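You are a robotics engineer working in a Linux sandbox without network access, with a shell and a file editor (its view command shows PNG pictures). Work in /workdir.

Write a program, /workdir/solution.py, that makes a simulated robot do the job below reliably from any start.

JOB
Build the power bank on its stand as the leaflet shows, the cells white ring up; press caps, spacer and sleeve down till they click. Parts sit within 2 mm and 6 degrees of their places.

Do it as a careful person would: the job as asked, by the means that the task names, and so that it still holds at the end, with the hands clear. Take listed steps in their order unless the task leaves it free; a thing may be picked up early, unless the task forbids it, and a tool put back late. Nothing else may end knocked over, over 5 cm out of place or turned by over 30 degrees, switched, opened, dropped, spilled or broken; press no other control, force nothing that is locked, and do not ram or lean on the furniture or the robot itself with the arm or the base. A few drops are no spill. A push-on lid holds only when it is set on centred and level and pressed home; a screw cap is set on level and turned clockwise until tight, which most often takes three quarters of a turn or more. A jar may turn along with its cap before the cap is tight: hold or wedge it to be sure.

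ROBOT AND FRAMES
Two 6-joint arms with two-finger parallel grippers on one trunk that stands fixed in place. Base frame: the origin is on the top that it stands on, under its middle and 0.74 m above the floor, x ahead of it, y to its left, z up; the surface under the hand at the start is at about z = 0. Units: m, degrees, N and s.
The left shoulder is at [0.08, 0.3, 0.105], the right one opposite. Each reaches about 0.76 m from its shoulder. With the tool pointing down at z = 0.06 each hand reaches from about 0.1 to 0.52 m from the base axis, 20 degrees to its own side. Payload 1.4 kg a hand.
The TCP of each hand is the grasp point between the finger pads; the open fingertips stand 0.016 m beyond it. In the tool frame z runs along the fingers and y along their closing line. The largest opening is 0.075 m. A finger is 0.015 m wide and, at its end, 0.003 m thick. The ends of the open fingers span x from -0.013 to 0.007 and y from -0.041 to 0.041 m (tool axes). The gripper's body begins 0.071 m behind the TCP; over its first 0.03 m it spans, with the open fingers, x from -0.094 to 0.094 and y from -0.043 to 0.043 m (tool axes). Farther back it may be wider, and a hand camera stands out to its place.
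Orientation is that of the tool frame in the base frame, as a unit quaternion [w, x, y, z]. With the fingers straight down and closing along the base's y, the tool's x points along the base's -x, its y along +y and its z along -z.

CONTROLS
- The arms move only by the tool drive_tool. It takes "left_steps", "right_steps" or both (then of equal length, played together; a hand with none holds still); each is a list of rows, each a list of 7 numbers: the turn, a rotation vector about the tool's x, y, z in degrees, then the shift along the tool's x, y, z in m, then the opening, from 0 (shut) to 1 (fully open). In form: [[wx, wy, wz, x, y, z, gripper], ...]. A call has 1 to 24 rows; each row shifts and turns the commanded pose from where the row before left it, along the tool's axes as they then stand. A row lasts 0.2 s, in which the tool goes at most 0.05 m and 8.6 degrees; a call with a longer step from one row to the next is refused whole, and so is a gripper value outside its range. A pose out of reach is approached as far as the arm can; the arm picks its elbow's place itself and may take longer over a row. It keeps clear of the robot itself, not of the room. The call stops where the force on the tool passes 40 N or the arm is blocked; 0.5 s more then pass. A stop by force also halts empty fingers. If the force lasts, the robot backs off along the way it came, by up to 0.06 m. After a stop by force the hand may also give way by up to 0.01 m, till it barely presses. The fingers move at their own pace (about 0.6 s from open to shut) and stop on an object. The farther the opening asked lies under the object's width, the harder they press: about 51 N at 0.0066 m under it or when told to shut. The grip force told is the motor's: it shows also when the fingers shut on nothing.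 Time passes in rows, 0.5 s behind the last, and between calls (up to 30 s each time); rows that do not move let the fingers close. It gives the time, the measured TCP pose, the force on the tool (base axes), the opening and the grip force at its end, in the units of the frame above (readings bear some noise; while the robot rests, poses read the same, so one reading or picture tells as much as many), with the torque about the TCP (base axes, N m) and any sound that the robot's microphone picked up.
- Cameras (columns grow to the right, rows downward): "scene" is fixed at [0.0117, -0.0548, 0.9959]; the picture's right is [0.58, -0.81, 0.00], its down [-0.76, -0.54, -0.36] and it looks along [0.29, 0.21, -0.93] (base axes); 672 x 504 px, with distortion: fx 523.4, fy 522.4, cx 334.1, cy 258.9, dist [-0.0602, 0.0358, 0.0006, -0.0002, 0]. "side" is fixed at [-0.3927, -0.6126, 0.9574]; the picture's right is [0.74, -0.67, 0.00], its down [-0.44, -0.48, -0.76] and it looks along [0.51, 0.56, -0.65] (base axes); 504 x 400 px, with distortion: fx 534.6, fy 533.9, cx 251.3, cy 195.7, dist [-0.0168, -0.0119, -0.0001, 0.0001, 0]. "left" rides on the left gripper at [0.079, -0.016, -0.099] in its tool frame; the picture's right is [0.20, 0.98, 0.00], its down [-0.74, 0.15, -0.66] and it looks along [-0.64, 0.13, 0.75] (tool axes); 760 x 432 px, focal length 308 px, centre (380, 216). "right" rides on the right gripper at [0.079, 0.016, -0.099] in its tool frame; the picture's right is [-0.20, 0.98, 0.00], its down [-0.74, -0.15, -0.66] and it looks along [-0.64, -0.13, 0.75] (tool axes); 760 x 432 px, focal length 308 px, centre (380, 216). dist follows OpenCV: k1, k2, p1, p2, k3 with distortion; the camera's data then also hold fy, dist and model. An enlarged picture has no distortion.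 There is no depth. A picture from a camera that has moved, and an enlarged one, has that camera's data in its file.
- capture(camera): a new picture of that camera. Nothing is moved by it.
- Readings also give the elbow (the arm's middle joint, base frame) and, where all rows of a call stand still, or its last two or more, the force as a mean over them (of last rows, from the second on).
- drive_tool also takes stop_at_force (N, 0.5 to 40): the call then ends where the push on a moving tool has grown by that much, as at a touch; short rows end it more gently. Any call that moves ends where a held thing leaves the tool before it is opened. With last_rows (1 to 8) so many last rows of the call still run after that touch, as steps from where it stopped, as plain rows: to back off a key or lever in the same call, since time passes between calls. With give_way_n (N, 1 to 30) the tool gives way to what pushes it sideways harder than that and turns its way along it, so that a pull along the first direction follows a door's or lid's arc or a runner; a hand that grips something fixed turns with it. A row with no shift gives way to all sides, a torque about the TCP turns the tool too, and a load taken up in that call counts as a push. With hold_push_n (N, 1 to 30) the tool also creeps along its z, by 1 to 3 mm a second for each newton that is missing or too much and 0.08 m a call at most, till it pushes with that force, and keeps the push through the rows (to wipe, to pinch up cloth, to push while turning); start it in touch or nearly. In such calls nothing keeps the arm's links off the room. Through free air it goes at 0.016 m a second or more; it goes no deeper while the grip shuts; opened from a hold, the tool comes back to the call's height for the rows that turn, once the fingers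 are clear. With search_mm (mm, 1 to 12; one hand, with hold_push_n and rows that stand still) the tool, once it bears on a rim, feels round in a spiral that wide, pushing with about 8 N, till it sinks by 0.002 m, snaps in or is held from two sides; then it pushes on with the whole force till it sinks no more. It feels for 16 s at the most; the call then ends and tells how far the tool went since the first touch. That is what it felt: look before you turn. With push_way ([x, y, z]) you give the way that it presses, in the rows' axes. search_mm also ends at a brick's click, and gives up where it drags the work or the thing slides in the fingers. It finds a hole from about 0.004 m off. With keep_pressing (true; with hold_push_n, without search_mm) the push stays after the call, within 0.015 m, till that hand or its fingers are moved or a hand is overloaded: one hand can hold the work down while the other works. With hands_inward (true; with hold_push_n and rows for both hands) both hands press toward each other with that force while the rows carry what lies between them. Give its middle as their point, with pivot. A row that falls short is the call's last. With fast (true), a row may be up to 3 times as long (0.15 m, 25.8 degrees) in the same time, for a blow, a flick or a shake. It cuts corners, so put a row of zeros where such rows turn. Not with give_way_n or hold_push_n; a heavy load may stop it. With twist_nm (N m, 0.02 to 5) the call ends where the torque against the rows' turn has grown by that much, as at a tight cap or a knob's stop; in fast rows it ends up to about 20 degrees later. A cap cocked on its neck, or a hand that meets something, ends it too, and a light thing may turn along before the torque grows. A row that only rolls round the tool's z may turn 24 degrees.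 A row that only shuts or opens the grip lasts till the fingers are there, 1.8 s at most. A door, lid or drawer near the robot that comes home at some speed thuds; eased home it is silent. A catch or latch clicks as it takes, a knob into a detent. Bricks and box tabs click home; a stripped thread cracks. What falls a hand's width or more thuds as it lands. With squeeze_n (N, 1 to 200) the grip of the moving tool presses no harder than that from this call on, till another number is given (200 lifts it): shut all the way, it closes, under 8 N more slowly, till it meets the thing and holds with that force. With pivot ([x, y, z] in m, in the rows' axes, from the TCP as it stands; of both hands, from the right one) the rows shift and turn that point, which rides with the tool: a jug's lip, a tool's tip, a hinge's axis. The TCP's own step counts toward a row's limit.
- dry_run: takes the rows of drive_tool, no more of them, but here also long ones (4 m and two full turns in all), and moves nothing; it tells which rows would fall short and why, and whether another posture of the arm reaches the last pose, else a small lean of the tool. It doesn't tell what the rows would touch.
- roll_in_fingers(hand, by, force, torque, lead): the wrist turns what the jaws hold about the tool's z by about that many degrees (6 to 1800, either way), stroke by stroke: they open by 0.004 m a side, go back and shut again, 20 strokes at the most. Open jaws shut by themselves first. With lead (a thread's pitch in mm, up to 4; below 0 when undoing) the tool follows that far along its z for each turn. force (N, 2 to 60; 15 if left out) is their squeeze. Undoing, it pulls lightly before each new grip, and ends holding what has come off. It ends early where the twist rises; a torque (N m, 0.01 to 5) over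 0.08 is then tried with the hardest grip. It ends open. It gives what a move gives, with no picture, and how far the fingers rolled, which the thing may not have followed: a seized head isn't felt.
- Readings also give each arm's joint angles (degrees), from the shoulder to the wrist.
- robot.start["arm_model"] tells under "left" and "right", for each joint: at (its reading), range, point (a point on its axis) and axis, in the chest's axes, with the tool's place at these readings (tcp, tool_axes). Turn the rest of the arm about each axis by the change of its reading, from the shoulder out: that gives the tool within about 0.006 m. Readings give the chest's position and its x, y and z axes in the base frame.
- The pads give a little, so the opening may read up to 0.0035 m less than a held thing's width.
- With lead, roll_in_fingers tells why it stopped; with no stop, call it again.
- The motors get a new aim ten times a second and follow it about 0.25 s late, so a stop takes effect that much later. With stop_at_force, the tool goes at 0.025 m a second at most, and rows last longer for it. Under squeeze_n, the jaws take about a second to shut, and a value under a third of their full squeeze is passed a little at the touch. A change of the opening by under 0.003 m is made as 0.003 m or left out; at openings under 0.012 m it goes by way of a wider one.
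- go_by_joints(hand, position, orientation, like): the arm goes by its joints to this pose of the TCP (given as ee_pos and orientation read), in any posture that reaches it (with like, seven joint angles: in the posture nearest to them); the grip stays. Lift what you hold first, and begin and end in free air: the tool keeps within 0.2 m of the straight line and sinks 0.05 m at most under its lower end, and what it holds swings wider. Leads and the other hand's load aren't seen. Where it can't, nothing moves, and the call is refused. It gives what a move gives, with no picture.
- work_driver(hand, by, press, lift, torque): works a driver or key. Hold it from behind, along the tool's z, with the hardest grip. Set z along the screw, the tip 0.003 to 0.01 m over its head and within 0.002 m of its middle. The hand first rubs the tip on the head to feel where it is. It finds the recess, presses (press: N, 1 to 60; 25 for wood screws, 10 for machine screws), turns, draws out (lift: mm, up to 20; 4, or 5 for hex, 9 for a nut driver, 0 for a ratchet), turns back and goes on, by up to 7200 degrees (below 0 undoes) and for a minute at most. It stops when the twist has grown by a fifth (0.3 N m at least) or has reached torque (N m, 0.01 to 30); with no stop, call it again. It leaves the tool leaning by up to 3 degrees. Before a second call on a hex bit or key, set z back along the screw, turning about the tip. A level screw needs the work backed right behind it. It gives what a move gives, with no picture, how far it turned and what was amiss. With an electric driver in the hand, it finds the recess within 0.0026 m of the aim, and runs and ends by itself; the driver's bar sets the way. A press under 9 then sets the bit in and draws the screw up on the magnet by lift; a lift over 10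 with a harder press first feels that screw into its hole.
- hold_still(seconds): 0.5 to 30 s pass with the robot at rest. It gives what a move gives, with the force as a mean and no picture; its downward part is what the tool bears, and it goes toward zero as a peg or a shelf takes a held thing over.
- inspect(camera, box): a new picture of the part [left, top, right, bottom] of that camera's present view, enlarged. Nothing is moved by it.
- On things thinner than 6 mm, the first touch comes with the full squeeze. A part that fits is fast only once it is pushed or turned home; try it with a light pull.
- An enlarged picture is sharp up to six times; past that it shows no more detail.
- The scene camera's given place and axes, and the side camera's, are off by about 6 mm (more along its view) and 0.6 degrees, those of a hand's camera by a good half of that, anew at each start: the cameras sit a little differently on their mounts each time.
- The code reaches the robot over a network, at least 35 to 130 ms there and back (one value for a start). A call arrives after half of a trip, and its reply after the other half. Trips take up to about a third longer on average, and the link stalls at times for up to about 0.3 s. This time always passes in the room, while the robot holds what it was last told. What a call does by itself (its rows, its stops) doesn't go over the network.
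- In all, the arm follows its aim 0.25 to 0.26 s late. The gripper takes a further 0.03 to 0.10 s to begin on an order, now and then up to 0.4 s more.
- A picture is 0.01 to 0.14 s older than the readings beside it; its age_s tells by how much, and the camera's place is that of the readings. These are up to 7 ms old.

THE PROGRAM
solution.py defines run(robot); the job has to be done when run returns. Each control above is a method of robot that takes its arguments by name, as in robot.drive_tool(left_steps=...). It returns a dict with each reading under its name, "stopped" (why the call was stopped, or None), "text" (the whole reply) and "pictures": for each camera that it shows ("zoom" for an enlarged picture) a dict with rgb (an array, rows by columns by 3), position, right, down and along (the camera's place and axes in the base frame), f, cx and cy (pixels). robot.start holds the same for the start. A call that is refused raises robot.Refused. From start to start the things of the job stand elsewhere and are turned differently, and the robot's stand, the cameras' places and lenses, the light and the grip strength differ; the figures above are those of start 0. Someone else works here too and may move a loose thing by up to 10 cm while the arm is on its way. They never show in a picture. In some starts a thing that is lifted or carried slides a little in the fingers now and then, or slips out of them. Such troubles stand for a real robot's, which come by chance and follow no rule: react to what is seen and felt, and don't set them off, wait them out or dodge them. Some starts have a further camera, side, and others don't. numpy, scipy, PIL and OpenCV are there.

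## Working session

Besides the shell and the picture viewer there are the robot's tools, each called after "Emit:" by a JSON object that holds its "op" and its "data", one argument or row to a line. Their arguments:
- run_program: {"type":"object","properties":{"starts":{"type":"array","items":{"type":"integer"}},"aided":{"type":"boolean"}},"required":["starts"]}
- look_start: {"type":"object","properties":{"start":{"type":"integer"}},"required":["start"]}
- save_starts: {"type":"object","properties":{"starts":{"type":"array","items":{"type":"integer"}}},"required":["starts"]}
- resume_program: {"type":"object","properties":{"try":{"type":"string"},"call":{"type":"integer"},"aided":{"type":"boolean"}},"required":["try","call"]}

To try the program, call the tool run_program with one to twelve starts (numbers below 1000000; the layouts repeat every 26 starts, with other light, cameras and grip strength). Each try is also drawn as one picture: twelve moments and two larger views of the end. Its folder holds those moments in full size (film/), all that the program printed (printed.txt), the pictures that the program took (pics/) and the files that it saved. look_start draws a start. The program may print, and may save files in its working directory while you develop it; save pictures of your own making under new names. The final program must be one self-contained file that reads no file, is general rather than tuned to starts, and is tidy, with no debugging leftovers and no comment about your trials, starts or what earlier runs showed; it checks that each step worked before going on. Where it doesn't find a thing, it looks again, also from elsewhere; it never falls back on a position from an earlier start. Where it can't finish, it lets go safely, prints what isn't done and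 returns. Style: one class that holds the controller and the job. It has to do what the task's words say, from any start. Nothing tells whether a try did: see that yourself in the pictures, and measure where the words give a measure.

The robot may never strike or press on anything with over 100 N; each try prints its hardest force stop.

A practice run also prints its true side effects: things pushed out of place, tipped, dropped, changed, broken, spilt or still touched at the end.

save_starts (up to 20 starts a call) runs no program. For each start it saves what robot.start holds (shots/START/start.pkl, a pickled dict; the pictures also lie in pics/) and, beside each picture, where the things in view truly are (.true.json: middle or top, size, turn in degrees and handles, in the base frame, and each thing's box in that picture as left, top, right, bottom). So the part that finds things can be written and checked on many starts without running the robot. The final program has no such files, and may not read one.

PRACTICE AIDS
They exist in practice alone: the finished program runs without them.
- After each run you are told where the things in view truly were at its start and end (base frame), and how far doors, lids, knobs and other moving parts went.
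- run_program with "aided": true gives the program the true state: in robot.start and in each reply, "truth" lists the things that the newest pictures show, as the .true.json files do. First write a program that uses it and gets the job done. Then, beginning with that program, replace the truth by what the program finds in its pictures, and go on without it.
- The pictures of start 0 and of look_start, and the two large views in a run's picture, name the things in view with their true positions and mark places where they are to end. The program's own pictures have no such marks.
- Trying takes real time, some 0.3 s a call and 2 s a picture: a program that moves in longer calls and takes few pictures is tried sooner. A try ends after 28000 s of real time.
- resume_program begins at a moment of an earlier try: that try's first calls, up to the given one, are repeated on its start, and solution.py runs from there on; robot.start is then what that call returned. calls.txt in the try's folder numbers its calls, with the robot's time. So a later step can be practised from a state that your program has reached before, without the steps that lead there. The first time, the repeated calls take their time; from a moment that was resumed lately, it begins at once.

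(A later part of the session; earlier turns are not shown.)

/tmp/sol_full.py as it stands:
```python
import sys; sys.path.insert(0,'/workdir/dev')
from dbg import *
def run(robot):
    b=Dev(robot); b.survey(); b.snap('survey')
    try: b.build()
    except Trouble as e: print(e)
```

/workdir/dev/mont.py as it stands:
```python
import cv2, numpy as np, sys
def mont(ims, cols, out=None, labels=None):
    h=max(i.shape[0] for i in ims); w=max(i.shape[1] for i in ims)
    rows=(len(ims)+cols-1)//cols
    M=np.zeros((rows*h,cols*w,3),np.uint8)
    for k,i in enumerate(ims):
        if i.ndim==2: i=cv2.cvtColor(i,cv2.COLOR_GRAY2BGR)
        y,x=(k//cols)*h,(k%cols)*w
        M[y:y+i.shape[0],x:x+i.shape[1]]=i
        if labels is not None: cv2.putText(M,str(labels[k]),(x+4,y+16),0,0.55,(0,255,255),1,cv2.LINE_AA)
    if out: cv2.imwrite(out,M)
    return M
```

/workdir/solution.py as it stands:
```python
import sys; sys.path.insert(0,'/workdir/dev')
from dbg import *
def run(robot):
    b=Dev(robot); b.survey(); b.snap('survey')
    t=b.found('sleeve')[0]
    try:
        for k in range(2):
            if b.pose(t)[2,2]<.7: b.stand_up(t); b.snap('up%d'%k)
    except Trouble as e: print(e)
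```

```bash
cd /workdir; sed -n 271,511p src/g_class.py; cat src/h_plan.py
```

```text
                hull = cv2.convexHull(np.rint(pixels(coarse, corners)).astype(np.int32))
                cv2.fillConvexPoly(ground, hull, 1)
                cv2.polylines(ground, [hull], True, 1, int(0.012 * coarse.f / corners[:, 2].mean()) + 1)
        ground = cv2.morphologyEx(ground, cv2.MORPH_CLOSE, np.ones((7, 7), np.uint8))
        self.heights = np.minimum(self.heights, free_heights(coarse, eye, ground > 0))
        if view.camera is self.scene:
            self.cards |= lookup(coarse, coloured(coarse, 'card'), apply(inv(eye), FEET))
        for thing in self.found():
            X, height = self.pose(thing), thing.shape.high[2]
            self.heights[prism_distance(X, thing.shape.high, height, FEET + EZ * apply(X, EZ * height / 2)[2]) < 0.012] = 0
        self.field = None

    def survey(self):
        """Folds the arms and finds the parts and the free room."""
        views = []
        for hand in self.hands:
            bearing = hand.read[0]
            self.anchor(hand)
            self.move(hand, [self.stance(hand, bearing, 0.32, 10), self.stance(hand, bearing)])
            self.study_fingers(hand)
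        for inward in (0, 45):
            for hand in self.hands:
                self.move(hand, [self.stance(hand, -np.sign(hand.base[1]) * inward * DEG)])
            views += [self.kept(self.photograph(hand.camera)) for hand in self.hands] + [self.overview()]
        self.search(views)
        for view in views:
            if self.doubt(view.camera, self.stand) < 0.008:
                self.carve(view)

    # ------------------------------------------------------------ moving

    def joints(self, name):
        angles = np.array(self.reading[name + '_joint angles'])[[0, 1, 3, 4, 5, 6]]
        return (angles - [0, 0, 90, 0, 90, 0]) * SIGNS[name] * DEG

    def width(self, hand):
        return self.reading[hand.name + '_width']

    def take_reading(self, reading):
        """A joint that has turned has a new play, and its offset has changed a little."""
        self.reading = reading
        self.clicks += reading['text'].count('snap')
        for hand in self.hands:
            read = self.joints(hand.name)
            travel, hand.read = np.abs(read - hand.read), read
            stays = np.exp(-travel / (0.6 * DEG))
            keep = np.ones(len(self.cov))
            keep[hand.slot] = np.r_[np.ones(6), stays]
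            self.cov *= np.outer(keep, keep)
            hand.error[1] *= stays
            drift = DRIFT ** 2 * (travel + 0.5 * travel[1:4].sum())
            self.loosen(hand, np.diag(np.r_[drift, PLAY ** 2 * (1 - stays ** 2)]))

    def anchor(self, hand):
        """Makes the present pose the commanded one, from which all rows are counted."""
        aim = hand.read
        X = forward(hand.base, aim)
        self.take_reading(self.robot.go_by_joints(hand=hand.name, position=X[:3, 3].tolist(),
                                                  orientation=np.roll(Rotation.from_matrix(X[:3, :3]).as_quat(), 1).tolist(),
                                                  like=list(self.reading[hand.name + '_joint angles'])))
        hand.aim, hand.anchored = aim, True

    def send(self, hand, aims, **options):
        """Leads the arm's command through the given joint angles, a row for each."""
        rows, aim = [], hand.aim
        for goal in aims:
            for count in itertools.count(1):
                X = forward(hand.base, np.linspace(aim, goal, count + 1))
                steps = np.array([offset(A, B) for A, B in zip(X, X[1:])])
                if np.all(np.linalg.norm(steps.reshape(-1, 2, 3), axis=2) <= [STEP * 1.08, STEP_TURN * 1.05]):
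                    break
            rows += [[*(d[3:] / DEG).tolist(), *d[:3].tolist(), hand.opening / 0.075] for d in steps]
            aim = goal
        for first in range(0, len(rows), 24):
            self.take_reading(self.robot.drive_tool(**{hand.name + '_steps': rows[first:first + 24]}, **options))
            if self.reading['stopped'] or 'out of reach' in self.reading['text']:
                hand.aim, hand.anchored = hand.read, False
                if 'left the tool' in self.reading['text'] and hand.held:
                    self.lose(hand)
                raise Trouble(f'the {hand.name} arm was stopped: {self.reading["stopped"] or "out of reach"}')
        hand.aim = aim

    def follow(self, hand, goals, scatter=2.0, **options):
        """Leads each joint through the goals, ahead of them by the angle that its friction takes. What is
        missed at the end corrects the tracked command and the friction, unless scatter is None (in touch)."""
        goals = np.array(goals)
        still = np.abs(goals - hand.read).max(0) < 0.06 * DEG
        aims, at, side, run, total = [], hand.read, np.zeros(6), np.zeros(6), 0
        for goal in goals:
            way = np.where(still | (np.abs(goal - at) < 1e-6), side, np.sign(goal - at))
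            run, total = np.abs(goal - at) + run * (way == side), total + np.abs(goal - at).max()
            at, side = goal, way
            aims.append(np.clip(goal + hand.sag + hand.friction * side, *LIMITS))
        self.send(hand, aims, **options)
        hand.lag_cov += np.diag([0.2 * DEG, 0.12 * DEG]) ** 2 * total
        if scatter:
            rates = np.c_[np.ones(6), side] * (run > 0.8 * DEG)[:, None]
            PH = np.einsum('jab,jb->ja', hand.lag_cov, rates)
            gain = PH / (np.sum(PH * rates, 1) + (scatter * SCATTER) ** 2)[:, None]
            change = gain * np.clip(goals[-1] - hand.read, -2 * DEG, 2 * DEG)[:, None]
            hand.lag_cov -= gain[:, :, None] * PH[:, None]
            hand.sag = hand.sag + change[:, 0]
            hand.friction = np.clip(hand.friction + change[:, 1], 0.3 * FRICTION, 2 * FRICTION)

    def move(self, hand, stops, pace=1.0, **options):
        """Turns the joints to each stop in turn, easing in and out."""
        goals = [hand.read]
        for stop in stops:
            X = forward(hand.base, np.linspace(goals[-1], stop, 5))
            length = np.linalg.norm(np.reshape([offset(A, B) for A, B in zip(X, X[1:])], (-1, 2, 3)), axis=2).sum(0)
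            count = int(np.max(length / [STEP, STEP_TURN]) * 1.6 / pace) + 2
            goals += list(goals[-1] + np.outer(eased(count), stop - goals[-1]))
        self.follow(hand, goals[1:], **options)

    def glide(self, hand, X, speed=0.03, **options):
        """Takes the tool along a straight line to the pose X."""
        start = self.pose(hand)
        d = offset(start, X)
        count = int(max(np.linalg.norm(d[:3]), 0.15 * np.linalg.norm(d[3:])) / speed / 0.2) + 3
        self.follow(hand, [self.posture(hand, nudge(start, t * d)) for t in eased(count)], **options)

    def approach(self, hand, goal):
        """Brings the joints that are off the goal to it, slowly and always from the same side."""
        back = BACK * (np.abs(goal - hand.read) > 1e-9)
        start = np.maximum(goal - back, LIMITS[0])
        self.follow(hand, [*(hand.read + np.outer(eased(3 + int(np.abs(start - hand.read).max() / (3 * DEG))), start - hand.read)),
                           *(goal + np.outer(np.linspace(1, 0, 10) ** 2, start - goal))], 1.0)

    def lower(self, hand, X, within):
        """Takes the tool straight down to the pose X, and mends its height with the shoulder."""
        self.glide(hand, X, 0.02)
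        for _ in range(7):
            miss = offset(X, self.pose(hand))
            self.note('lowered', miss)
            high = self.pose(hand)[2, 3] - X[2, 3]
            if abs(miss[0]) > 3.5 * MM or abs(miss[1]) > 2.5 * MM:
                self.glide(hand, shift(z=0.008) @ X)
                self.glide(hand, X, 0.01)
            elif abs(high) > within:
                self.approach(hand, hand.read + np.eye(6)[1] * high / self.reach(hand))
            else:
                return

    def reach(self, hand):
        """The shoulder's lever."""
        return np.linalg.norm(self.pose(hand)[:2, 3] - hand.base[:2]) - SHOULDER[0]

    def grip(self, hand, opening, **options):
        hand.opening = float(np.clip(opening, 0, 0.075))
        self.send(hand, [hand.aim], **options)

    def posture(self, hand, X):
        """The joint readings that bring the tool to the pose X, or as near to it as they can."""
        inward = unit((hand.base - X[:3, 3]) * [1, 1, 0] - EZ * max(X[2, 3] - 0.2, 0))
        for k in range(40):
            q = inverse(hand.base, frame(p=inward * 0.01 * k) @ X)
            if np.all(np.isfinite(q)):
                return np.clip(q - hand.error.sum(0), LIMITS[0] + DEG, LIMITS[1] - DEG)
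        raise Trouble('a pose is out of reach')

    def stance(self, hand, bearing, radius=0.2, lean=3):
        """The folded arm, its hand over everything on the table."""
        return inverse(hand.base, flat(*hand.base, bearing) @ shift(radius, 0, 0.165) @ turn(EY, -lean * DEG) @ DOWN)

    def room(self):
        if self.field is None:
            self.field = distance_field(self.heights)
        return self.field

    def clearance(self, hand, q, near=(), width=None):
        """The room that the arm has to spare in each posture. The fingers may touch the near things. With
        a width, it is that of the empty hand, so wide open, when the other arm is out of the way."""
        carried = hand_balls(width or max(hand.opening, self.width(hand)))
        if hand.held and not width:
            carried = np.vstack([carried, load_balls(hand.held.pose, hand.held.shape)])
        centres, radii, spare = arm_balls(hand.base, np.nan_to_num(q) + hand.error.sum(0), carried)
        gaps = np.minimum(room_distance(self.room(), centres) + 0.005, centres[..., 2] + 0.01 * (radii < 0.004))
        for X, radius, height in FIXTURES:
            gaps = np.minimum(gaps, prism_distance(X, (radius, radius), height, centres))
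        for thing in self.found():
            if all(thing is not h.held for h in self.hands):
                exempt = (radii < 0.015) * any(thing is t for t in near)
                gaps = np.minimum(gaps, prism_distance(self.pose(thing), thing.shape.high, thing.shape.high[2], centres) + exempt)
        if not width:
            mate = self.mate(hand)
            for centre, radius, _ in zip(*arm_balls(mate.base, mate.read + mate.error.sum(0), ROUGH_HAND)):
                gaps = np.minimum(gaps, np.linalg.norm(centres - centre, axis=-1) - radius - 0.01)
        return (gaps - radii - spare).min(-1)

    def mate(self, hand):
        return self.hands[hand is self.hands[0]]

    def route(self, hand, goal):
        """Stops on a clear way to the goal: lifted and drawn in as far as the things on the way demand."""
        def lifted(q):
            X = forward(hand.base, q + hand.error.sum(0))
            inward = unit((hand.base - X[:3, 3]) * [1, 1, 0])
            room = max(np.linalg.norm(X[:2, 3] - hand.base[:2]) - 0.2, -0.1)
            return [q] + [self.posture(hand, frame(p=EZ * up + inward * min(back, room)) @ X)
                          for up in (0.03, 0.06, 0.1, 0.15, 0.2) for back in (0, 0.06, 0.14, 0.3) if back < 2 * up]

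        ends = np.array([hand.read, goal])
        tips, slim = forward(hand.base, ends)[:, :3, 3], np.minimum(self.clearance(hand, ends), 0.02)

        def spare(a, b):
            q = np.linspace(a, b, int(np.abs(b - a).max() / (4 * DEG)) + 3)
            away = np.linalg.norm(forward(hand.base, q)[:, None, :3, 3] - tips, axis=2)
            wanted = np.minimum(slim - 0.003 + 0.12 * away, 0.022).min(1)
            return min((self.clearance(hand, q) - wanted).min(), 0)

        def length(a, b):
            return np.abs((b - a) * [2, 3, 2, 1, 1, 0.7]).max() + 0.1 * (a is not b)

        starts, finishes = ([(q, spare(end, q) if k else 0) for k, q in enumerate(lifted(end))] for end in ends)
        ways = sorted(itertools.product(starts, finishes), key=lambda w: (
            length(starts[0][0], w[0][0]) + length(w[0][0], w[1][0]) + length(w[1][0], finishes[0][0])))
        best, stops = -np.inf, None
        for (a, room_a), (b, room_b) in ways:
            if min(room_a, room_b) > best and (room := min(room_a, room_b, spare(a, b))) > best:
                best, stops = room, [a, b, goal]
            if best == 0:
                break
        self.note('route', hand, best, stops)
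        return [q for q, before in zip(stops, [hand.read] + stops) if np.abs(q - before).max() > 1e-9], best

    def travel(self, hand, goal):
        if not hand.anchored and self.clearance(hand, hand.read) > 0.008:
            self.anchor(hand)
        stops, room = self.route(hand, goal)
        if room < -0.015:
            raise Trouble(f'the {hand.name} arm has no clear way')
        if stops:
            self.move(hand, stops, 0.3 if room < -0.004 else 0.8 if hand.held else 1.0)

    def park(self, hand, outward=60):
        """Folds the arm and swings it outward by so many degrees, or as near to that as there is room."""
        stances = np.array([self.stance(hand, np.sign(hand.base[1]) * a * DEG) for a in np.linspace(outward, 0, 5)])
        best = stances[np.minimum(self.clearance(hand, stances, width=0.075), 0.03).argmax()]
        if np.abs(best - hand.read).max() > 3 * DEG:
            self.travel(hand, best)

    # ------------------------------------------------------------ choosing grips

    def strain(self, X, rise):
        """For each hand, how awkward it is to take the tool to the poses X, straight down from so much higher."""
        lowest = (X[..., 2, :3] @ HAND_CORNERS.T).min(-1) + X[..., 2, 3]
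        shared = (np.arccos(np.clip(-X[..., 2, 2], -1, 1)) / (22 * DEG)) ** 2 + excess(0.012 - lowest, 0.002)
        costs = []
        for hand in self.hands:
            q = np.array([inverse(hand.base, shift(z=z) @ X) for z in (0, rise)]) - hand.error.sum(0)
            room, elbow = slack(q).min(0), np.nan_to_num(q[..., 2]).min(0)
            radius = np.linalg.norm(X[..., :2, 3] - hand.base[:2], axis=-1)
            costs.append(shared + 50 * (room < 2.5 * DEG) + excess(9 * DEG - room, 4 * DEG) + excess(-35 * DEG - elbow, 10 * DEG)
                         + excess(0.17 - radius, 0.015) + excess(radius - 0.33, 0.12))
            for Y in (Y for name, Y in self.failures if name == hand.name):
                costs[-1] += 4 * np.exp(-np.sum(((X - Y) / [0.3, 0.3, 0.3, 0.03]) ** 2, (-1, -2)))
        return np.array(costs)

    def crowding(self, X, rise, costs, near, width):
        """The costs of the tool poses X, raised for the lack of room round the hand."""
        for hand, cost in zip(self.hands, costs):
            usable = cost < min(100, costs.min() + 40)
            if usable.any():
                q = np.stack([inverse(hand.base, shift(z=z) @ X[usable]) for z in (0, rise)]) - hand.error.sum(0)
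                room = self.clearance(hand, q, near, width).min(0)
                cost[usable] += excess(0.004 - room, 0.004)
            cost[~usable] += 100
        return costs

    def seat_costs(self, thing):
        """The free seats, both ways round, and their costs by hand and grip. A row fills toward the camera."""
        part = thing.part
        filled = np.array([t.seat[0, 3] for t in self.built(part.kind)])
        free = np.array([seat for seat in part.seats if seat[0, 3] not in filled])
        seats = (free[:, None] @ FLIPS).reshape(-1, 4, 4)
        X = self.pose(self.stand) @ seats[:, None] @ part.grips
        costs = self.crowding(X, part.lead, self.strain(X, part.lead + 0.012), self.built() + [thing], part.width)
        for k, seat in enumerate(seats):
            ahead = -seat[0, 0] * (filled - seat[0, 3]) > 0
            behind = -seat[0, 0] * (free[:, 0, 3] - seat[0, 3]) < 0
            costs[:, k] += (3 * ahead.any() + behind.sum()) * (part.kind == 'cell')
        return seats, costs

    def free_spots(self, thing, rests):
        """Poses for the thing on the bare table, the place that each belongs to, and a cost for its lack of room."""
        points = FEET[::5, ::5].reshape(-1, 3)
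        points = points[(points[:, 0] > 0.1) & (points[:, 0] < 0.44) & (np.abs(points[:, 1] - 0.12) < 0.45)]
        places = np.array([shift(*point) @ rest for point in points for rest in rests])
        outline = load_balls(np.eye(4), thing.shape)[:, :3] @ np.swapaxes(places[:, :3, :3], 1, 2) + places[:, None, :3, 3]
        outline[..., 2] = 0.005
        room = room_distance(self.room(), outline)
        for X, radius, _ in FIXTURES:
            room = np.minimum(room, prism_distance(X, (radius, radius), 1, outline) - 0.02)
        for other in self.found():
            if other is not thing:
                margin = 0.01 * (other.shape.high[2] > 0.05 or other is self.stand)
                room = np.minimum(room, prism_distance(self.pose(other), other.shape.high, other.shape.high[2], outline) - margin)
        bare = distance_transform_edt(~binary_opening(self.cards, np.ones((3, 3)))) * GRID
        room = np.minimum(room, room_distance(bare[..., None], outline)).min(1)
        poses = [(k, places[k] @ T) for k in np.flatnonzero(room > 0.012) for T in symmetries(thing.kind, places[k])]
        if not poses:
            raise Trouble(f'there is no room to set the {thing.kind} down')
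        owners = np.array([k for k, _ in poses], int)
        return np.array([X for _, X in poses]), owners, excess(0.04 - room[owners], 0.012)

    def plan(self, thing):
        """The next leg of a thing's way: hand, turn of its axes, grip, and the seat or the spot where it ends."""
        part, turns = thing.part, symmetries(thing.kind, self.pose(thing))
        X = self.pose(thing) @ turns[:, None] @ part.grips
        near = [thing] + self.built() * (thing.parent is self.stand)
        picks = self.crowding(X, 0.025, self.strain(X, 0.025), near, part.width + 0.014)
        seats, sets = self.seat_costs(thing)
        direct = onward = sets.min(1)
        if (picks.min(1) + direct).min() > 8 and part.grips[:, 2, 3].max() > TIP + 2 * MM:
            spots, relays = self.relays(thing, part.grips, picks.min(1), direct)
            onward = np.minimum(direct, relays.min(1))
        total = picks.min(1) + onward
        h, k = np.unravel_index(total.argmin(), total.shape)
        return Record(thing=thing, hand=self.hands[h], turn=turns[picks[h, :, k].argmin()], grip=part.grips[k], cost=total.min(),
                      seat=seats[sets[h, :, k].argmin()], spot=spots[relays[h, :, k].argmin()] if onward[h, k] < direct[h, k] else None)

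    def relays(self, thing, grips, picks, direct):
        """Spots at which the thing may change hands or grips, up to twice, and the cost from there on by hand
        and grip. The room round the hand is only worked out for the places that would be chosen."""
        rests = [turn(EZ, a * DEG) for a in range(0, 180, 30)]
        if thing.kind == 'cell':
            rests = rests[:1] + [turn(EZ, a * DEG) @ thing.part.rests[1] for a in range(0, 360, 30) if thing.pose[2, 2] < 0.7]
        spots, owners, tight = self.free_spots(thing, rests)
        X = spots[:, None] @ grips
        costs, checked = self.strain(X, 0.025), set()
        for _ in range(25):
            onward = direct
            for _ in range(2):
                resting = np.full(owners.max() + 1, np.inf)
                np.minimum.at(resting, owners, (costs + onward[:, None]).min((0, 2)))
                relays = costs + (resting[owners] + tight + 6)[:, None]
                onward = np.minimum(direct, relays.min(1))
            place = owners[(relays + picks[:, None]).min((0, 2)).argmin()]
            if place in checked:
                break
            checked.add(place)
            here = owners == place
            costs[:, here] = self.crowding(X[here], 0.025, costs[:, here], [thing], thing.part.width + 0.014)
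        return spots, relays

    def resting_spot(self, hand):
        """Where to stand the held thing so that it can be fetched again."""
        thing, h = hand.held, hand is self.hands[1]
        grips = np.vstack([thing.part.grips, [inv(thing.pose)]])
        picks, direct = np.full((2, 2, len(grips)), np.inf)
        picks[int(h), -1], direct[:, :-1] = 0, self.seat_costs(thing)[1].min(1)
        spots, relays = self.relays(thing, grips, picks, direct)
        return spots[relays[int(h), :, -1].argmin()]

    def hook_costs(self, sleeve, X):
        """By hand, dip and pinch, the cost of hooking the top end of the sleeve as it lies at pose X."""
        costs = np.maximum(self.strain(X @ BEFORE, 0.03), self.strain(X @ TIPPED, 0.02)) + HOOK_COSTS
        for poses in (X @ BEFORE, X @ HOOKED):
            costs = self.crowding(poses, 0.02, costs, [sleeve], 0.034)
        return costs

    def turning_spot(self, hand, pinch):
        """Where and with which dip to lay down the sleeve, pinched at its foot, so that its top can be hooked."""
        sleeve, h = hand.held, int(hand is self.hands[1])
        spots, _, tight = self.free_spots(sleeve, [turn(EZ, a * DEG) @ sleeve.part.rests[1] for a in range(0, 360, 30)])
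        here = self.strain(spots[:, None] @ ENDS[1] @ HOOKED[:, pinch], 0.06)[h] + HOOK_COSTS[:, pinch]
        there = self.strain(spots[:, None] @ HOOKED[1], 0.06) + HOOK_COSTS[1]
        options = []
        for k in np.argsort(here.min(1) + there.min((0, 2)) + tight)[:16]:
            costs = self.hook_costs(sleeve, spots[k] @ ENDS[1])[h, :, pinch]
            options.append((costs.min() + self.hook_costs(sleeve, spots[k]).min() + tight[k], k, costs.argmin()))
        cost, k, dip = min(options)
        self.note('turning', spots[k][:3, 3], cost / 1000)
        return spots[k], dip
```

```bash
cd /workdir; cat src/i_handle.py; cat dev/dbg.py dev/lib.py
```

```text
    # ------------------------------------------------------------ handling

    def look(self, hand, things, zoom=True):
        view = self.photograph(hand.camera, things if zoom else ())
        return [self.observe(view, thing) for thing in things]

    def regard(self, hand, X, asides):
        """Takes the held thing to the pose X, or so far aside of it, and looks how it sits in the fingers."""
        thing = hand.held
        postures = [self.posture(hand, shift(z=abs(aside) / 4) @ X @ shift(y=aside) @ inv(thing.pose)) for aside in asides]
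        for q in sorted(postures, key=lambda q: excess(0.012 - self.clearance(hand, q), 0.004) + np.abs(q - hand.read).sum()):
            self.travel(hand, q)
            if self.observe(self.photograph(hand.camera, [thing]), thing, 0.68, (SLIP * 0.4 ** 2, SLIP * 1.5 ** 2)):
                return
            if self.observe(self.photograph(hand.camera), thing, 0.75, (SLIP * 2.5 ** 2,)):
                return
        raise Trouble(f'the {thing.kind} sits badly in the fingers')

    def watch(self, hand):
        """Looks at the held thing close to its place, where the dark foot cap is lost in its own shadow."""
        thing, guides = hand.held, self.guides(hand.held)
        view = self.photograph(hand.camera, [thing] + guides[:1])
        if thing.kind != 'foot cap':
            self.observe(view, thing, 0.7, (SLIP * 0.05 ** 2, SLIP))
        return [self.observe(view, guide) for guide in guides]

    def lose(self, hand):
        """Notes that the held thing has fallen, and where."""
        thing, hand.held = hand.held, None
        self.note('LOST', thing, self.pose(thing)[:3, 3])
        thing.pose, thing.fallen = None, True

    def unsure(self, thing, across, up, tilt, spin):
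        """Widens the estimate of a thing at rest: mm and degrees in the base's axes."""
        X = self.pose(thing)
        self.loosen(thing, level_spread(X, across, across, up, tilt, tilt, 0.01 if thing.kind == 'cell' and X[2, 2] > 0.7 else spin))

    def rise(self, hand, height):
        self.glide(hand, shift(z=height) @ self.pose(hand), 0.04)

    def hover(self, hand, thing, grip, height):
        """Takes the hand to a height over its grip, and makes sure that the thing is still there."""
        self.attempt = (hand.name, self.pose(thing) @ grip)
        self.park(self.mate(hand))
        self.travel(hand, self.posture(hand, shift(z=height + min(2 * self.doubt(hand, thing), 0.03)) @ self.pose(thing) @ grip))
        if self.doubt(hand, hand.camera) > 0.003:
            self.study_fingers(hand)
        self.unsure(thing, 3, 0.3, 0.2, 3)
        view = self.photograph(hand.camera)
        if not self.observe(view, thing, 0.6, (STILL, level_spread(self.pose(thing), 8, 8, 5, 0.5, 0.5, 3))):
            thing.pose = self.attempt = None
            self.search([view])
            raise Trouble(f'the {thing.kind} is not where it was')

    def centre(self, hand, thing, above, within):
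        """Brings the open fingers to a pose over the thing, evenly on both sides of it."""
        self.move(hand, [self.posture(hand, above())], 0.3)
        self.look(hand, [thing])
        for _ in range(3):
            if abs(offset(above(), self.pose(hand))[1]) < within:
                break
            self.approach(hand, self.posture(hand, above()))

    def pick(self, hand, thing, grip):
        part = thing.part
        depth = depth_of(self.pose(thing), thing.shape, grip)
        widths = np.minimum(part.width + np.array([0.03, 0.024, 0.019, 0.014]), 0.075)
        q = np.array([self.posture(hand, shift(z=z) @ self.pose(thing) @ grip) for z in (0, 0.015, 0.03)])
        near = [thing] + self.built() * (thing.parent is self.stand)
        hand.opening = max(widths, key=lambda w: min(self.clearance(hand, q, near, w).min(), 0.005) + 0.05 * w)
        self.hover(hand, thing, grip, min(depth, 0.04) + 0.03)
        self.centre(hand, thing, lambda: shift(z=depth + 0.012) @ self.pose(thing) @ grip, 0.2 * (hand.opening - part.width))
        self.lower(hand, self.pose(thing) @ grip, (0.7 if part.thin else 2.5) * MM)
        self.grip(hand, 0, squeeze_n=part.squeeze)
        self.note('width', thing, self.width(hand))
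        if abs(self.width(hand) - part.width + 1 * MM) > 3 * MM:
            self.grip(hand, self.width(hand) + 0.012)
            self.rise(hand, depth + 0.02)
            raise Trouble(f'the {thing.kind} was not gripped well')
        slide = offset(inv(grip), self.relative(hand, thing)[0]) * [1, 0, 1, 0, 1, 0]
        thing.home = None if thing.parent is self.stand else self.pose(thing)
        self.restart(thing, hand, nudge(inv(grip), slide), spread(1, 0.3, 1, 1, 1.5, 0.01 if thing.kind == 'cell' else 0.5))
        hand.held = thing
        self.rise(hand, 0.025)

    def release(self, hand, parent, gap=0.007):
        """Opens the fingers and draws them up till they are clear of the thing."""
        thing, hand.held = hand.held, None
        depth = depth_of(self.pose(thing), thing.shape, inv(thing.pose))
        self.attach(thing, parent)
        self.grip(hand, self.width(hand) + gap)
        self.rise(hand, depth + 0.02)
        return thing

    def put_down(self, hand, spot):
        thing = hand.held
        self.travel(hand, self.posture(hand, shift(z=0.025) @ spot @ inv(thing.pose)))
        self.observe(self.photograph(hand.camera, [thing]), thing, 0.68, (SLIP * 0.4 ** 2, SLIP * 1.5 ** 2))
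        self.glide(hand, shift(z=0.008) @ spot @ inv(thing.pose))
        self.glide(hand, shift(z=-0.005) @ spot @ inv(thing.pose), 0.012, scatter=None)
        X = self.pose(thing)
        self.release(hand, None, 0.012)
        self.settle(hand, thing, shift(*(X - spot)[:2, 3]) @ spot)

    def settle(self, hand, thing, X):
        """Looks where a thing that was let go at the pose X has come to rest."""
        self.restart(thing, None, X, STILL)
        self.unsure(thing, 5, 0.4, 0.3, 3)
        if not self.look(hand, [thing], zoom=False)[0]:
            thing.pose, thing.fallen = None, True
            raise Trouble(f'the {thing.kind} is not where it was set down')

    def relabel(self, thing, T):
        """Gives the thing other axes in which it has the same shape."""
        self.redefine(thing, thing.parent, thing.pose @ T, adjoint(inv(T)) @ np.eye(len(self.cov))[thing.slot])

    # ------------------------------------------------------------ the lying sleeve

    def hook(self, hand, sleeve, end, dip, pinch):
        """Tips up that end of the lying sleeve with one finger, and pinches its wall."""
        hand.opening = BITE * np.tan(DIPS[dip]) + 0.012
        self.hover(hand, sleeve, end @ BEFORE[dip, pinch], 0.03)
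        self.centre(hand, sleeve, lambda: self.pose(sleeve) @ end @ BEFORE[dip, pinch], 0.002)
        X = self.pose(sleeve) @ end
        self.glide(hand, X @ HOOKED[dip, pinch], 0.015)
        self.note('hooked', offset(X @ HOOKED[dip, pinch], self.pose(hand)))
        self.follow(hand, [self.posture(hand, X @ hooking(DIPS[dip], share) @ PINCHES[pinch]) for share in eased(16)], None)
        self.grip(hand, 0, squeeze_n=sleeve.part.squeeze)
        self.note('width', sleeve, self.width(hand))
        self.restart(sleeve, hand, inv(end @ RIM @ PINCHES[pinch]), spread(2, 0.5, 3, 2, 3, 1))
        hand.held, sleeve.home = sleeve, None
        self.rise(hand, 0.02)
        if not self.observe(self.photograph(hand.camera), sleeve, 0.6, (STILL, SLIP)):
            self.grip(hand, hand.opening + 0.03)
            self.lose(hand)
            raise Trouble('the sleeve was not caught')

    def lay_down(self, hand, spot, end, dip, pinch):
        """Sets the far edge of the pinched sleeve on the table and lowers it about that edge."""
        sleeve, X = hand.held, spot @ end
        self.travel(hand, self.posture(hand, shift(z=0.02) @ X @ TIPPED[dip, pinch]))
        self.glide(hand, shift(z=-0.002) @ X @ TIPPED[dip, pinch], 0.02, scatter=None)
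        hand.held = None
        self.restart(sleeve, None, spot, STILL)
        self.grip(hand, BITE * np.tan(DIPS[dip]) + 0.012)
        self.follow(hand, [self.posture(hand, X @ hooking(DIPS[dip], share) @ PINCHES[pinch]) for share in 1 - eased(16)], None)
        self.glide(hand, X @ BEFORE[dip, pinch])
        self.rise(hand, 0.03)
        self.settle(hand, sleeve, spot)

    def stand_up(self, sleeve):
        """Sets the lying sleeve upright. Where its top end is hard to get at, it is first laid down the other way round."""
        for hand in self.hands:
            self.park(hand)
        self.read_label(self.photograph(self.scene, [sleeve]), sleeve)
        costs = np.array([self.hook_costs(sleeve, self.pose(sleeve) @ end) + extra for end, extra in zip(ENDS, (0, 12))])
        other_end, h, dip, pinch = np.unravel_index(costs.argmin(), costs.shape)
        self.note('HOOK', other_end, h, dip, pinch, costs.min() / 1000, costs[1 - other_end].min() / 1000)
        hand = self.hands[h]
        self.hook(hand, sleeve, ENDS[other_end], dip, pinch)
        if other_end:
            spot, dip = self.turning_spot(hand, pinch)
            self.lay_down(hand, spot, ENDS[1], dip, pinch)
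        else:
            self.put_down(hand, self.resting_spot(hand))

    # ------------------------------------------------------------ fitting

    def guides(self, thing):
        """The built parts that show the thing's place: of the cells, the two that are nearest to it."""
        cells = sorted(self.built('cell'), key=lambda t: np.linalg.norm(self.relative(t, thing)[0][:2, 3]))
        return [t for kind in thing.part.guides for t in (cells[:2] if kind == 'cell' else self.built(kind)) if t is not thing]

    def place_of(self, thing, seat, height=0.0):
        """The thing's pose at a height over its seat, going by where the part that takes it really sits."""
        base = self.built(thing.part.guides[0])[0]
        origin, stand = self.pose(base) @ inv(base.seat), self.pose(self.stand)
        axes = stand @ turn(EZ, yaw_of(inv(stand) @ origin)) @ seat
        return frame(axes[:3, :3], apply(origin, seat[:3, 3] + EZ * thing.part.lead)) @ shift(z=height - thing.part.lead)

    def misfit(self, thing, seat):
        """How far the thing is off its seat: sideways at its worse end, in height, and in tilt."""
        miss = offset(self.place_of(thing, seat), self.pose(thing))
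        self.note('misfit', thing, miss)
        return sideways(miss, thing.shape), miss[2], np.linalg.norm(miss[3:5])

    def crossing(self, hand, entry, q):
        """The posture, and the held thing's miss, when the shoulder alone lowers it from q to its entry."""
        q = q.copy()
        for _ in range(3):
            X = forward(hand.base, np.array([q, q + [0, 1e-4, 0, 0, 0, 0]]) + hand.error.sum(0))
            z = (inv(entry) @ X @ hand.held.pose)[:, 2, 3]
            q[1] -= z[0] * 1e-4 / (z[1] - z[0])
        return q, offset(entry, forward(hand.base, q + hand.error.sum(0)) @ hand.held.pose)

    def align(self, hand, seat):
        """Sets all joints but the shoulder for the entry, so that the last descent needs that joint alone.
        Each round turns just the joints whose own scatter is less than the miss that they mend."""
        thing = hand.held
        weights = np.array([1, 1, 0, 0.03, 0.03, lever(thing.shape)]) / MM
        goal = self.posture(hand, self.place_of(thing, seat, thing.part.lead) @ inv(thing.pose))
        goal[1] -= 0.008 / self.reach(hand)
        for attempt in range(12):
            self.approach(hand, goal)
            self.watch(hand)
            entry = self.place_of(thing, seat, thing.part.lead)
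            posture, miss = self.crossing(hand, entry, hand.read)
            self.note('align', thing, miss, sideways(miss, thing.shape))
            if sideways(miss, thing.shape) < (0.7 + 0.05 * attempt) * MM and np.linalg.norm(miss[3:5]) < 1.3 * DEG:
                break
            rates = np.array([self.crossing(hand, entry, hand.read + 1e-3 * e)[1] - miss for e in np.eye(6)]).T / 1e-3
            goal = hand.read + best_turns(rates * weights[:, None], miss * weights)
            gap = (self.crossing(hand, entry, goal)[0][1] - goal[1]) * self.reach(hand)
            if not 0.0055 < gap < 0.013:
                goal[1] += (gap - 0.008) / self.reach(hand)
        return posture[1]

    def push(self, hand):
        return self.reading[hand.name + '_contact_force'][2]

    def sink(self, hand, seat, shoulder):
        """Lowers the held thing by the shoulder, past the given angle, till it is in or bears on something."""
        part, shoulder_only = hand.held.part, np.eye(6)[1]
        self.follow(hand, hand.read + np.outer(eased(8), shoulder_only * (shoulder - hand.read[1] + part.sink / self.reach(hand))), None)
        for _ in range(8):
            inside = self.misfit(hand.held, seat)[1] < part.lead - part.sink + 0.5 * MM
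            if inside or self.push(hand) > (8 if part.sink > 2 * MM else 3):
                break
            self.send(hand, [hand.aim + shoulder_only * 0.003 / self.reach(hand)])

    def insert(self, hand, seat):
        """Brings the held thing down onto its seat; lifts it again where it lands on a rim."""
        thing, part = hand.held, hand.held.part
        self.attempt = (hand.name, self.place_of(thing, seat) @ inv(thing.pose))
        for _ in range(3):
            self.regard(hand, self.place_of(thing, seat, part.lead + 0.02), (0.065, -0.065))
            view = self.photograph(hand.camera)
            if not any([self.observe(view, guide, 0.6, (STILL, SHOVE) if guide is self.stand else (STILL,)) for guide in self.guides(thing)]):
                raise Trouble('the stand is not in sight')
            self.sink(hand, seat, self.align(hand, seat))
            self.watch(hand)
            aside, height, _ = self.misfit(thing, seat)
            if aside < 1.6 * MM if part.sink <= 2 * MM else aside < 3.5 * MM and height < part.lead - part.sink / 2:
                if part.lead > 0.01:
                    self.glide(hand, self.place_of(thing, seat, -0.004) @ inv(thing.pose), 0.015, scatter=None)
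                return
            self.rise(hand, max(part.lead - height, 0) + 0.015)
        raise Trouble(f'the {thing.kind} does not go in')

    def press(self, hand):
        """Sends the command on down past what the tool bears on, till it clicks or pushes hard enough."""
        X, clicks = forward(hand.base, hand.aim), self.clicks
        step = np.clip(0.07 * self.reach(hand) ** 2, 0.004, 0.012)
        self.unsure(self.stand, 1, 0, 0, 0.5)
        try:
            for depth in np.arange(1, 15) * step:
                self.send(hand, [inverse(hand.base, shift(z=-depth) @ X)] * 2)
                self.note('press', depth, self.push(hand) / 1000, self.pose(hand)[2, 3])
                if self.clicks > clicks or self.push(hand) > 32:
                    break
            self.send(hand, [inverse(hand.base, shift(z=-d) @ X) for d in np.linspace(depth, 0, 4)[1:]])
        except Trouble:
            if 'force' not in str(self.reading['stopped']):
                raise

    def tap(self, hand, thing, grip, along):
        """Presses a cap home with the fingertips, so far along it from its middle."""
        height, gap = np.multiply(thing.part.press, MM)
        corners = apply(grip, [(6 * MM, 0, TIP), (-5 * MM, 0, TIP)])
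        touch = shift(*(EZ * height - corners[corners[:, 2].argmin()]) * [abs(grip[0, 2]) > 0.1, 0, 1] + EX * along) @ grip
        self.grip(hand, gap, squeeze_n=20)
        self.glide(hand, shift(z=0.012) @ self.pose(thing) @ touch)
        self.look(hand, self.guides(thing)[:1] + [thing] * (thing.kind != 'foot cap'))
        self.lower(hand, shift(z=0.002) @ self.pose(thing) @ touch, 0.01)
        self.glide(hand, shift(z=-0.004) @ self.pose(thing) @ touch, 0.012, scatter=None)
        self.press(hand)
        self.rise(hand, 0.03)
        self.grip(hand, 0.045)

    def check(self, hand, thing, seat):
        """Looks whether the thing, let go, is on its seat. The foot cap doesn't show in the stand's dark pocket."""
        self.restart(thing, self.stand, inv(self.pose(self.stand)) @ self.place_of(thing, seat, 1 * MM), STILL)
        self.unsure(thing, 1.5, 2.5, 2, 1.5)
        if thing.kind == 'foot cap':
            return self.look(hand, [self.stand])[0]
        view = self.photograph(hand.camera, self.guides(thing) + [thing])
        for guide in self.guides(thing):
            self.observe(view, guide)
        if not self.observe(view, thing, 0.6, (STILL, spread(5, 5, 5, 6, 5, 0.01 if thing.kind == 'cell' else 5))):
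            thing.pose, thing.fallen = None, True
            raise Trouble(f'the {thing.kind} is not where it was let go')
        aside, height, tilt = self.misfit(thing, seat)
        return aside < 2.5 * MM and height < 3 * MM and tilt < 4 * DEG

    def fit(self, hand, seat):
        """Fits the held thing. A part that snaps in is home when it has clicked, any other when it is seen to be."""
        thing, part, clicks, grip = hand.held, hand.held.part, self.clicks, inv(hand.held.pose)
        self.insert(hand, seat)
        if part.press == 'held' and self.clicks == clicks:
            self.press(hand)
        self.release(hand, self.stand)
        home = self.clicks > clicks or self.check(hand, thing, seat)
        if part.press:
            for along in (0, 0.3, -0.3) * (home and part.press != 'held'):
                if self.clicks == clicks:
                    self.tap(hand, thing, grip, along * (thing.shape.high[0] - 0.006))
            home = self.clicks > clicks
        self.note('fitted', thing, home, self.clicks - clicks)
        if not home:
            raise Trouble(f'the {thing.kind} is not home')
        thing.seat = seat
        if part.press:
            self.restart(thing, self.stand, seat, spread(0.3, 0.3, 0.3, 0.3, 0.2, 0.3))
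        else:
            self.expect(self.stand, thing, seat, 0.6, 0.6, 0.6, 1, 0.5, 0.7)

    # ------------------------------------------------------------ the job

    def loose(self, part):
        """The loose parts of a kind; where none is known, it is looked for from ever other places."""
        for bearings in LOOKOUTS:
            if things := [t for t in self.found(part.kind) if t.seat is None]:
                return things
            self.look_around(bearings)
        raise Trouble(f'no {part.kind} is in sight')

    def fetch(self, part):
        """Gets a loose part of this kind into a hand that can fit it; gives the hand and the seat."""
        things = self.loose(part)
        for _ in range(6):
            if part.kind == 'sleeve' and self.pose(things[0])[2, 2] < 0.7:
                self.stand_up(things[0])
                continue
            leg = min((self.plan(t) for t in things), key=lambda leg: leg.cost)
            self.note('plan', leg)
            things = [leg.thing]
            self.relabel(leg.thing, leg.turn)
            self.pick(leg.hand, leg.thing, leg.grip)
            if leg.spot is None:
                return leg.hand, leg.seat
            self.put_down(leg.hand, leg.spot)
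        raise Trouble(f'the {part.kind} cannot be brought to the stand')

    def look_around(self, bearings):
        for hand, bearing in zip(self.hands, bearings):
            self.park(hand, bearing)
        self.search([self.kept(self.photograph(hand.camera)) for hand in self.hands] + [self.overview()])

    def recover(self):
        """After a trouble: draws back, sets down what is held and looks for what is missing."""
        self.failures += [self.attempt] * bool(self.attempt)
        self.attempt = None
        for hand in self.hands:
            if hand.held and self.width(hand) < min(hand.held.part.width - 5 * MM, 0.004) and hand.held.home is not None:
                self.lose(hand)
            if self.clearance(hand, hand.read) < 0:
                self.rise(hand, 0.03)
            if hand.held:
                self.put_down(hand, self.resting_spot(hand) if hand.held.home is None else hand.held.home)
        if any(t.pose is None and t.part.seats for t in self.things):
            self.look_around(LOOKOUTS[0])

    def install(self, part):
        for attempt in range(8):
            try:
                if attempt:
                    self.recover()
                return self.fit(*self.fetch(part))
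            except (Trouble, self.robot.Refused) as trouble:
                print(f'{part.kind}: {trouble}')
                self.note('TROUBLE', str(trouble))
        raise Trouble(f'the {part.kind} could not be fitted')

    def build(self):
        for part in PARTS.values():
            while len(self.built(part.kind)) < len(part.seats):
                self.install(part)
                self.note('done', part)
        for hand in self.hands:
            self.park(hand)

    def note(self, *what):
        pass
from lib import *
import lib,os
U=np.array([MM]*3+[DEG]*3)
class Counter:
    def __init__(s,robot,n=0): s._r=robot; s.n=n; s.start=robot.start; s.Refused=robot.Refused; s.last=robot.start; s.truth={}
    def __getattr__(s,k):
        f=getattr(s._r,k)
        def g(**kw):
            s.n+=1; r=f(**kw)
            if r.get('truth'): s.seen=r['truth']
            if 'text' in r and k not in('inspect','capture'):
                t=[l for l in r['text'].split('\n') if not l.startswith(('left_','right_','chest','clock','truth','stops so far')) and 'allow a turn' not in l]
                if any(t): LOG('   TEXT',' | '.join(t)[:300])
            return r
        return g
_log=[None]
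def LOG(*a):
    if _log[0] is None: _log[0]=open('log.txt','w')
    print(*a,file=_log[0],flush=True)
def f2(a,n=2): return '['+' '.join(f'{x:.{n}f}' for x in np.ravel(a))+']'
class Dev(PowerBankBuilder):
    keep=True
    def __init__(s,robot):
        super().__init__(Counter(robot)); s.obs=[]
    def note(s,what,*a):
        n=s.robot.n
        if what in('observe','fingers','adopt'):
            view,thing,Z,fit,good=a
            LOG(n,what,thing.kind,getattr(view.camera,'name','kept'),'f%d'%view.f,'OK' if good else 'NO',*(['None'] if fit is None else ['m%.2f s%.2f'%(fit.match,fit.share),f2(offset(Z,fit.pose)/U,1)]))
            if s.keep and view.image.shape[0]<1000:
                if not hasattr(view,'id'):
                    view.id=len(glob.glob('view*.jpg')); cv2.imwrite('view%03d.jpg'%view.id,np.clip(view.image[...,::-1]*.8,0,255).astype(np.uint8),[1,96])
                with open('obs.pkl','ab') as f: pickle.dump(dict(n=n,id=view.id,f=view.f,centre=view.centre,kind=thing.kind,Z=Z,fit=fit,good=good,held=any(thing.parent is h for h in s.hands),built=getattr(thing,'seat',None) is not None,
                    blockers=[(Y,next((k for k in MODELS if MODELS[k] is m),None) or m.bodies[0][0][0,1]*2-.00036,g) for Y,m,g in (s.blockers(view,thing,Z) if what!='fingers' else [])]),f)
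        elif what=='route': LOG(n,'route',a[0].name,'%.1f'%(a[1]*1e3),f2(np.array(a[2])[:,:3]/DEG,0))
        elif what=='plan':
            l=a[0]; LOG(n,'PLAN',l.thing.kind,f2(s.pose(l.thing)[:3,3]*1e3,0),l.hand.name,'lean %.0f z %.0f cost %.1f'%(np.arctan2(l.grip[0,2],-l.grip[2,2])/DEG,l.grip[2,3]*1e3,l.cost),'seat %.0f/%d'%(l.seat[0,3]*1e3,l.seat[0,0]) if l.spot is None else 'spot '+f2(l.spot[:3,3]*1e3,0))
        elif what=='misfit': LOG(n,what,a[0].kind,f2(a[1]/U,1),'F',f2([s.push(h) for h in s.hands if h.held],1))
        elif what=='done': s.tell(a[0].kind); s.snap('%s%d'%(a[0].kind.replace(' ',''),len(s.built(a[0].kind))))
        else: LOG(n,what,*[x.kind if hasattr(x,'kind') else f2(x/U) if np.shape(x)==(6,) else f2(x*1e3,0) if np.shape(x)==(3,) else '%.2f'%(x*1e3) if isinstance(x,float) else x for x in a])
    def follow(s,hand,goals,scatter=2.,**o):
        r0=hand.read
        try: super().follow(hand,goals,scatter,**o)
        finally: LOG(s.robot.n,'   mv',hand.name[0],len(goals),'t%.0f'%s.reading['clock'],'d',f2((goals[-1]-r0)/DEG,1),'miss',f2((hand.read-goals[-1])/DEG),'F',f2(s.reading[hand.name+'_contact_force'],1))
    def send(s,hand,aims,**o):
        r0,a0=hand.read,hand.aim
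        try: super().send(hand,aims,**o)
        finally:
            if s.keep:
                with open('moves.pkl','ab') as f: pickle.dump(dict(n=s.robot.n,hand=hand.name,r0=r0,a0=a0,aims=np.array(aims),r1=hand.read,held=hand.held and hand.held.kind,F=s.reading[hand.name+'_contact_force'],T=s.reading[hand.name+'_torque'],who=[sys._getframe(k).f_code.co_name for k in (1,2,3,4)],stop=s.reading['stopped'],sag=hand.sag,fr=hand.friction,t=s.reading['clock']),f)
    def search(s,views):
        if not isinstance(s.robot,Record):
            s.views=[Record(**{**{k:x for k,x in v.__dict__.items() if k not in('tints','coarse')},'image':cv2.imencode('.jpg',np.clip(v.image*.8,0,255).astype(np.uint8),[1,97,cv2.IMWRITE_JPEG_SAMPLING_FACTOR,cv2.IMWRITE_JPEG_SAMPLING_FACTOR_444])[1]}) for v in views]
            s.snap('search%d'%s.robot.n); s.views=None
        return super().search(views)
    def tell(s,*kinds):
        T=getattr(s.robot,'seen',None)
        if not T: return
        st=[t for t in T if 'stand' in t['name']]
        if st: s.tstand=st[0]
        S=inv(flat(*s.tstand['centre'][:2],0,s.tstand['yaw']*DEG))
        for t in T:
            c=apply(S,t['centre'])
            if KIND.get(t['name']) in kinds and np.linalg.norm(c[:2])<.07: LOG('   TRUE',KIND[t['name']],f2(c*1e3,1),t['foot_top_z'],'yaw',(t['yaw']-s.tstand['yaw']+90)%180-90,'tilt',t.get('tilt'))
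    def snap(s,tag):
        r=s.robot; s.robot=None; s.n=r.n; fl=s.field; s.field=None; rd=s.reading; s.reading={k:v for k,v in rd.items() if k!='pictures'}
        pickle.dump(s.__dict__,open(f'state_{tag}.pkl','wb')); s.robot=r; s.field=fl; s.reading=rd; LOG('SNAP',tag,r.n)
    @classmethod
    def load(c,robot,path):
        s=c.__new__(c); s.__dict__=pickle.load(open(path,'rb')); s.robot=Counter(robot,s.n) if robot else Record(n=0)
        for t in s.things:
            t.shape=MODELS[t.kind]; t.part=PARTS[t.kind]
            if not hasattr(t,'seat'): t.seat=np.eye(4) if t.kind=='stand' else None if not t.built else min((x@F for x in t.part.seats for F in FLIPS),key=lambda X:np.abs(X-t.pose).sum())
        if not any(t.kind=='holder' for t in s.things): s.things.insert(7,s.new_node('holder',None,None,np.eye(6),shape=MODELS['holder'],part=PARTS['holder'],seat=None,fallen=False))
        s.__dict__.setdefault('clicks',0); s.__dict__.setdefault('failures',[]); s.__dict__.setdefault('attempt',None); s.__dict__.setdefault('cards',np.zeros(COLUMNS.shape[:2],bool))
        for t in s.things: t.__dict__.setdefault('fallen',False)
        for h in s.hands:
            h.__dict__.setdefault('anchored',True)
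            if not hasattr(h,'lag_cov'): h.lag_cov=np.tile(np.diag([0.3 * DEG, 0.15 * DEG]) ** 2, (6, 1, 1))
        for v in getattr(s,'views',None) or []: v.image=cv2.imdecode(v.image,1).astype(np.float32)/.8
        if not robot: s.keep=False
        elif 'left_joint angles' in robot.start:
            old=s.reading; s.reading=robot.start
            d=max(np.abs(s.joints(h.name)-h.read).max()/DEG+100*abs(s.width(h)-old[h.name+'_width'])*5 for h in s.hands); LOG('LOAD diff %.2f'%d)
            assert d<2,'replay diverged %.1f'%d
            s.take_reading(robot.start)
        else: s.reading=dict(s.reading)
        return s
import glob,pickle,time,sys
import linecache
_src=''.join(open(_f).read() for _f in sorted(glob.glob('/workdir/src/*.py'))); linecache.cache['ALL']=(len(_src),None,_src.splitlines(True),'ALL'); exec(compile(_src,'ALL','exec'))
np.set_printoptions(precision=3,suppress=True,linewidth=200)
from mont import mont
from tr import truth
KIND={'steel assembly stand':'stand','black foot cap':'foot cap','copper contact plate':'plate','white cell spacer':'spacer','purple round cell':'cell','red cell bridge':'bridge','green charger board':'board','blue metal sleeve':'sleeve','grey top cap':'top cap','orange dust cap':'dust cap'}
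def rpose(r,h):
    w,x,y,z=r[h+'_orientation']; return frame(Rotation.from_quat([x,y,z,w]).as_matrix(),r[h+'_ee_pos'])
def mkview(c,gain=None):
    g=table_gain(c['rgb']) if gain is None else gain
    if g is None: g=np.ones(3,np.float32)
    return Record(image=c['rgb'].astype(np.float32)*g.astype(np.float32),f=c['f'],centre=np.array([c['cx'],c['cy']])-.5,pose=camera_pose(c),gain=g)
def draw(v,items,k=1,gamma=1):
    im=(255*np.clip(v.image[...,::-1]/255,0,1)**gamma).astype(np.uint8)
    if k!=1: im=cv2.resize(im,None,fx=k,fy=k,interpolation=cv2.INTER_CUBIC)
    im=np.ascontiguousarray(im)
    for it in items:
        X,sh=it[:2]; P=outline(v,X,sh,4/k,it[2] if len(it)>2 else ())[0]
        for p in np.round((pixels(v,apply(X,P))+.5)*k-.5).astype(int): im[p[1],p[0]]=(0,255,255)
    return im
def cropat(v,X,im,half,k=1):
    c=pixels(v,X[:3,3])*k; return cv2.getRectSubPix(im,(2*half[0],2*half[1]),(float(round(c[0])),float(round(c[1]))))
def tpose(t):
    k=KIND[t['name']]; x,y,z=t['centre']
    if k=='sleeve' and t['foot_top_z'][1]-t['foot_top_z'][0]<.05:
        return flat(x,y,.0147,t['yaw']*DEG)@turn(EX,np.pi/2)@shift(z=-.043)
    return flat(x,y,t['foot_top_z'][0],t['yaw']*DEG)
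```

```bash
cd /workdir; cp /tmp/sol_full.py solution.py; cp /tmp/sol_full.py dev/sol_full.py
```

```text
(no output)
```

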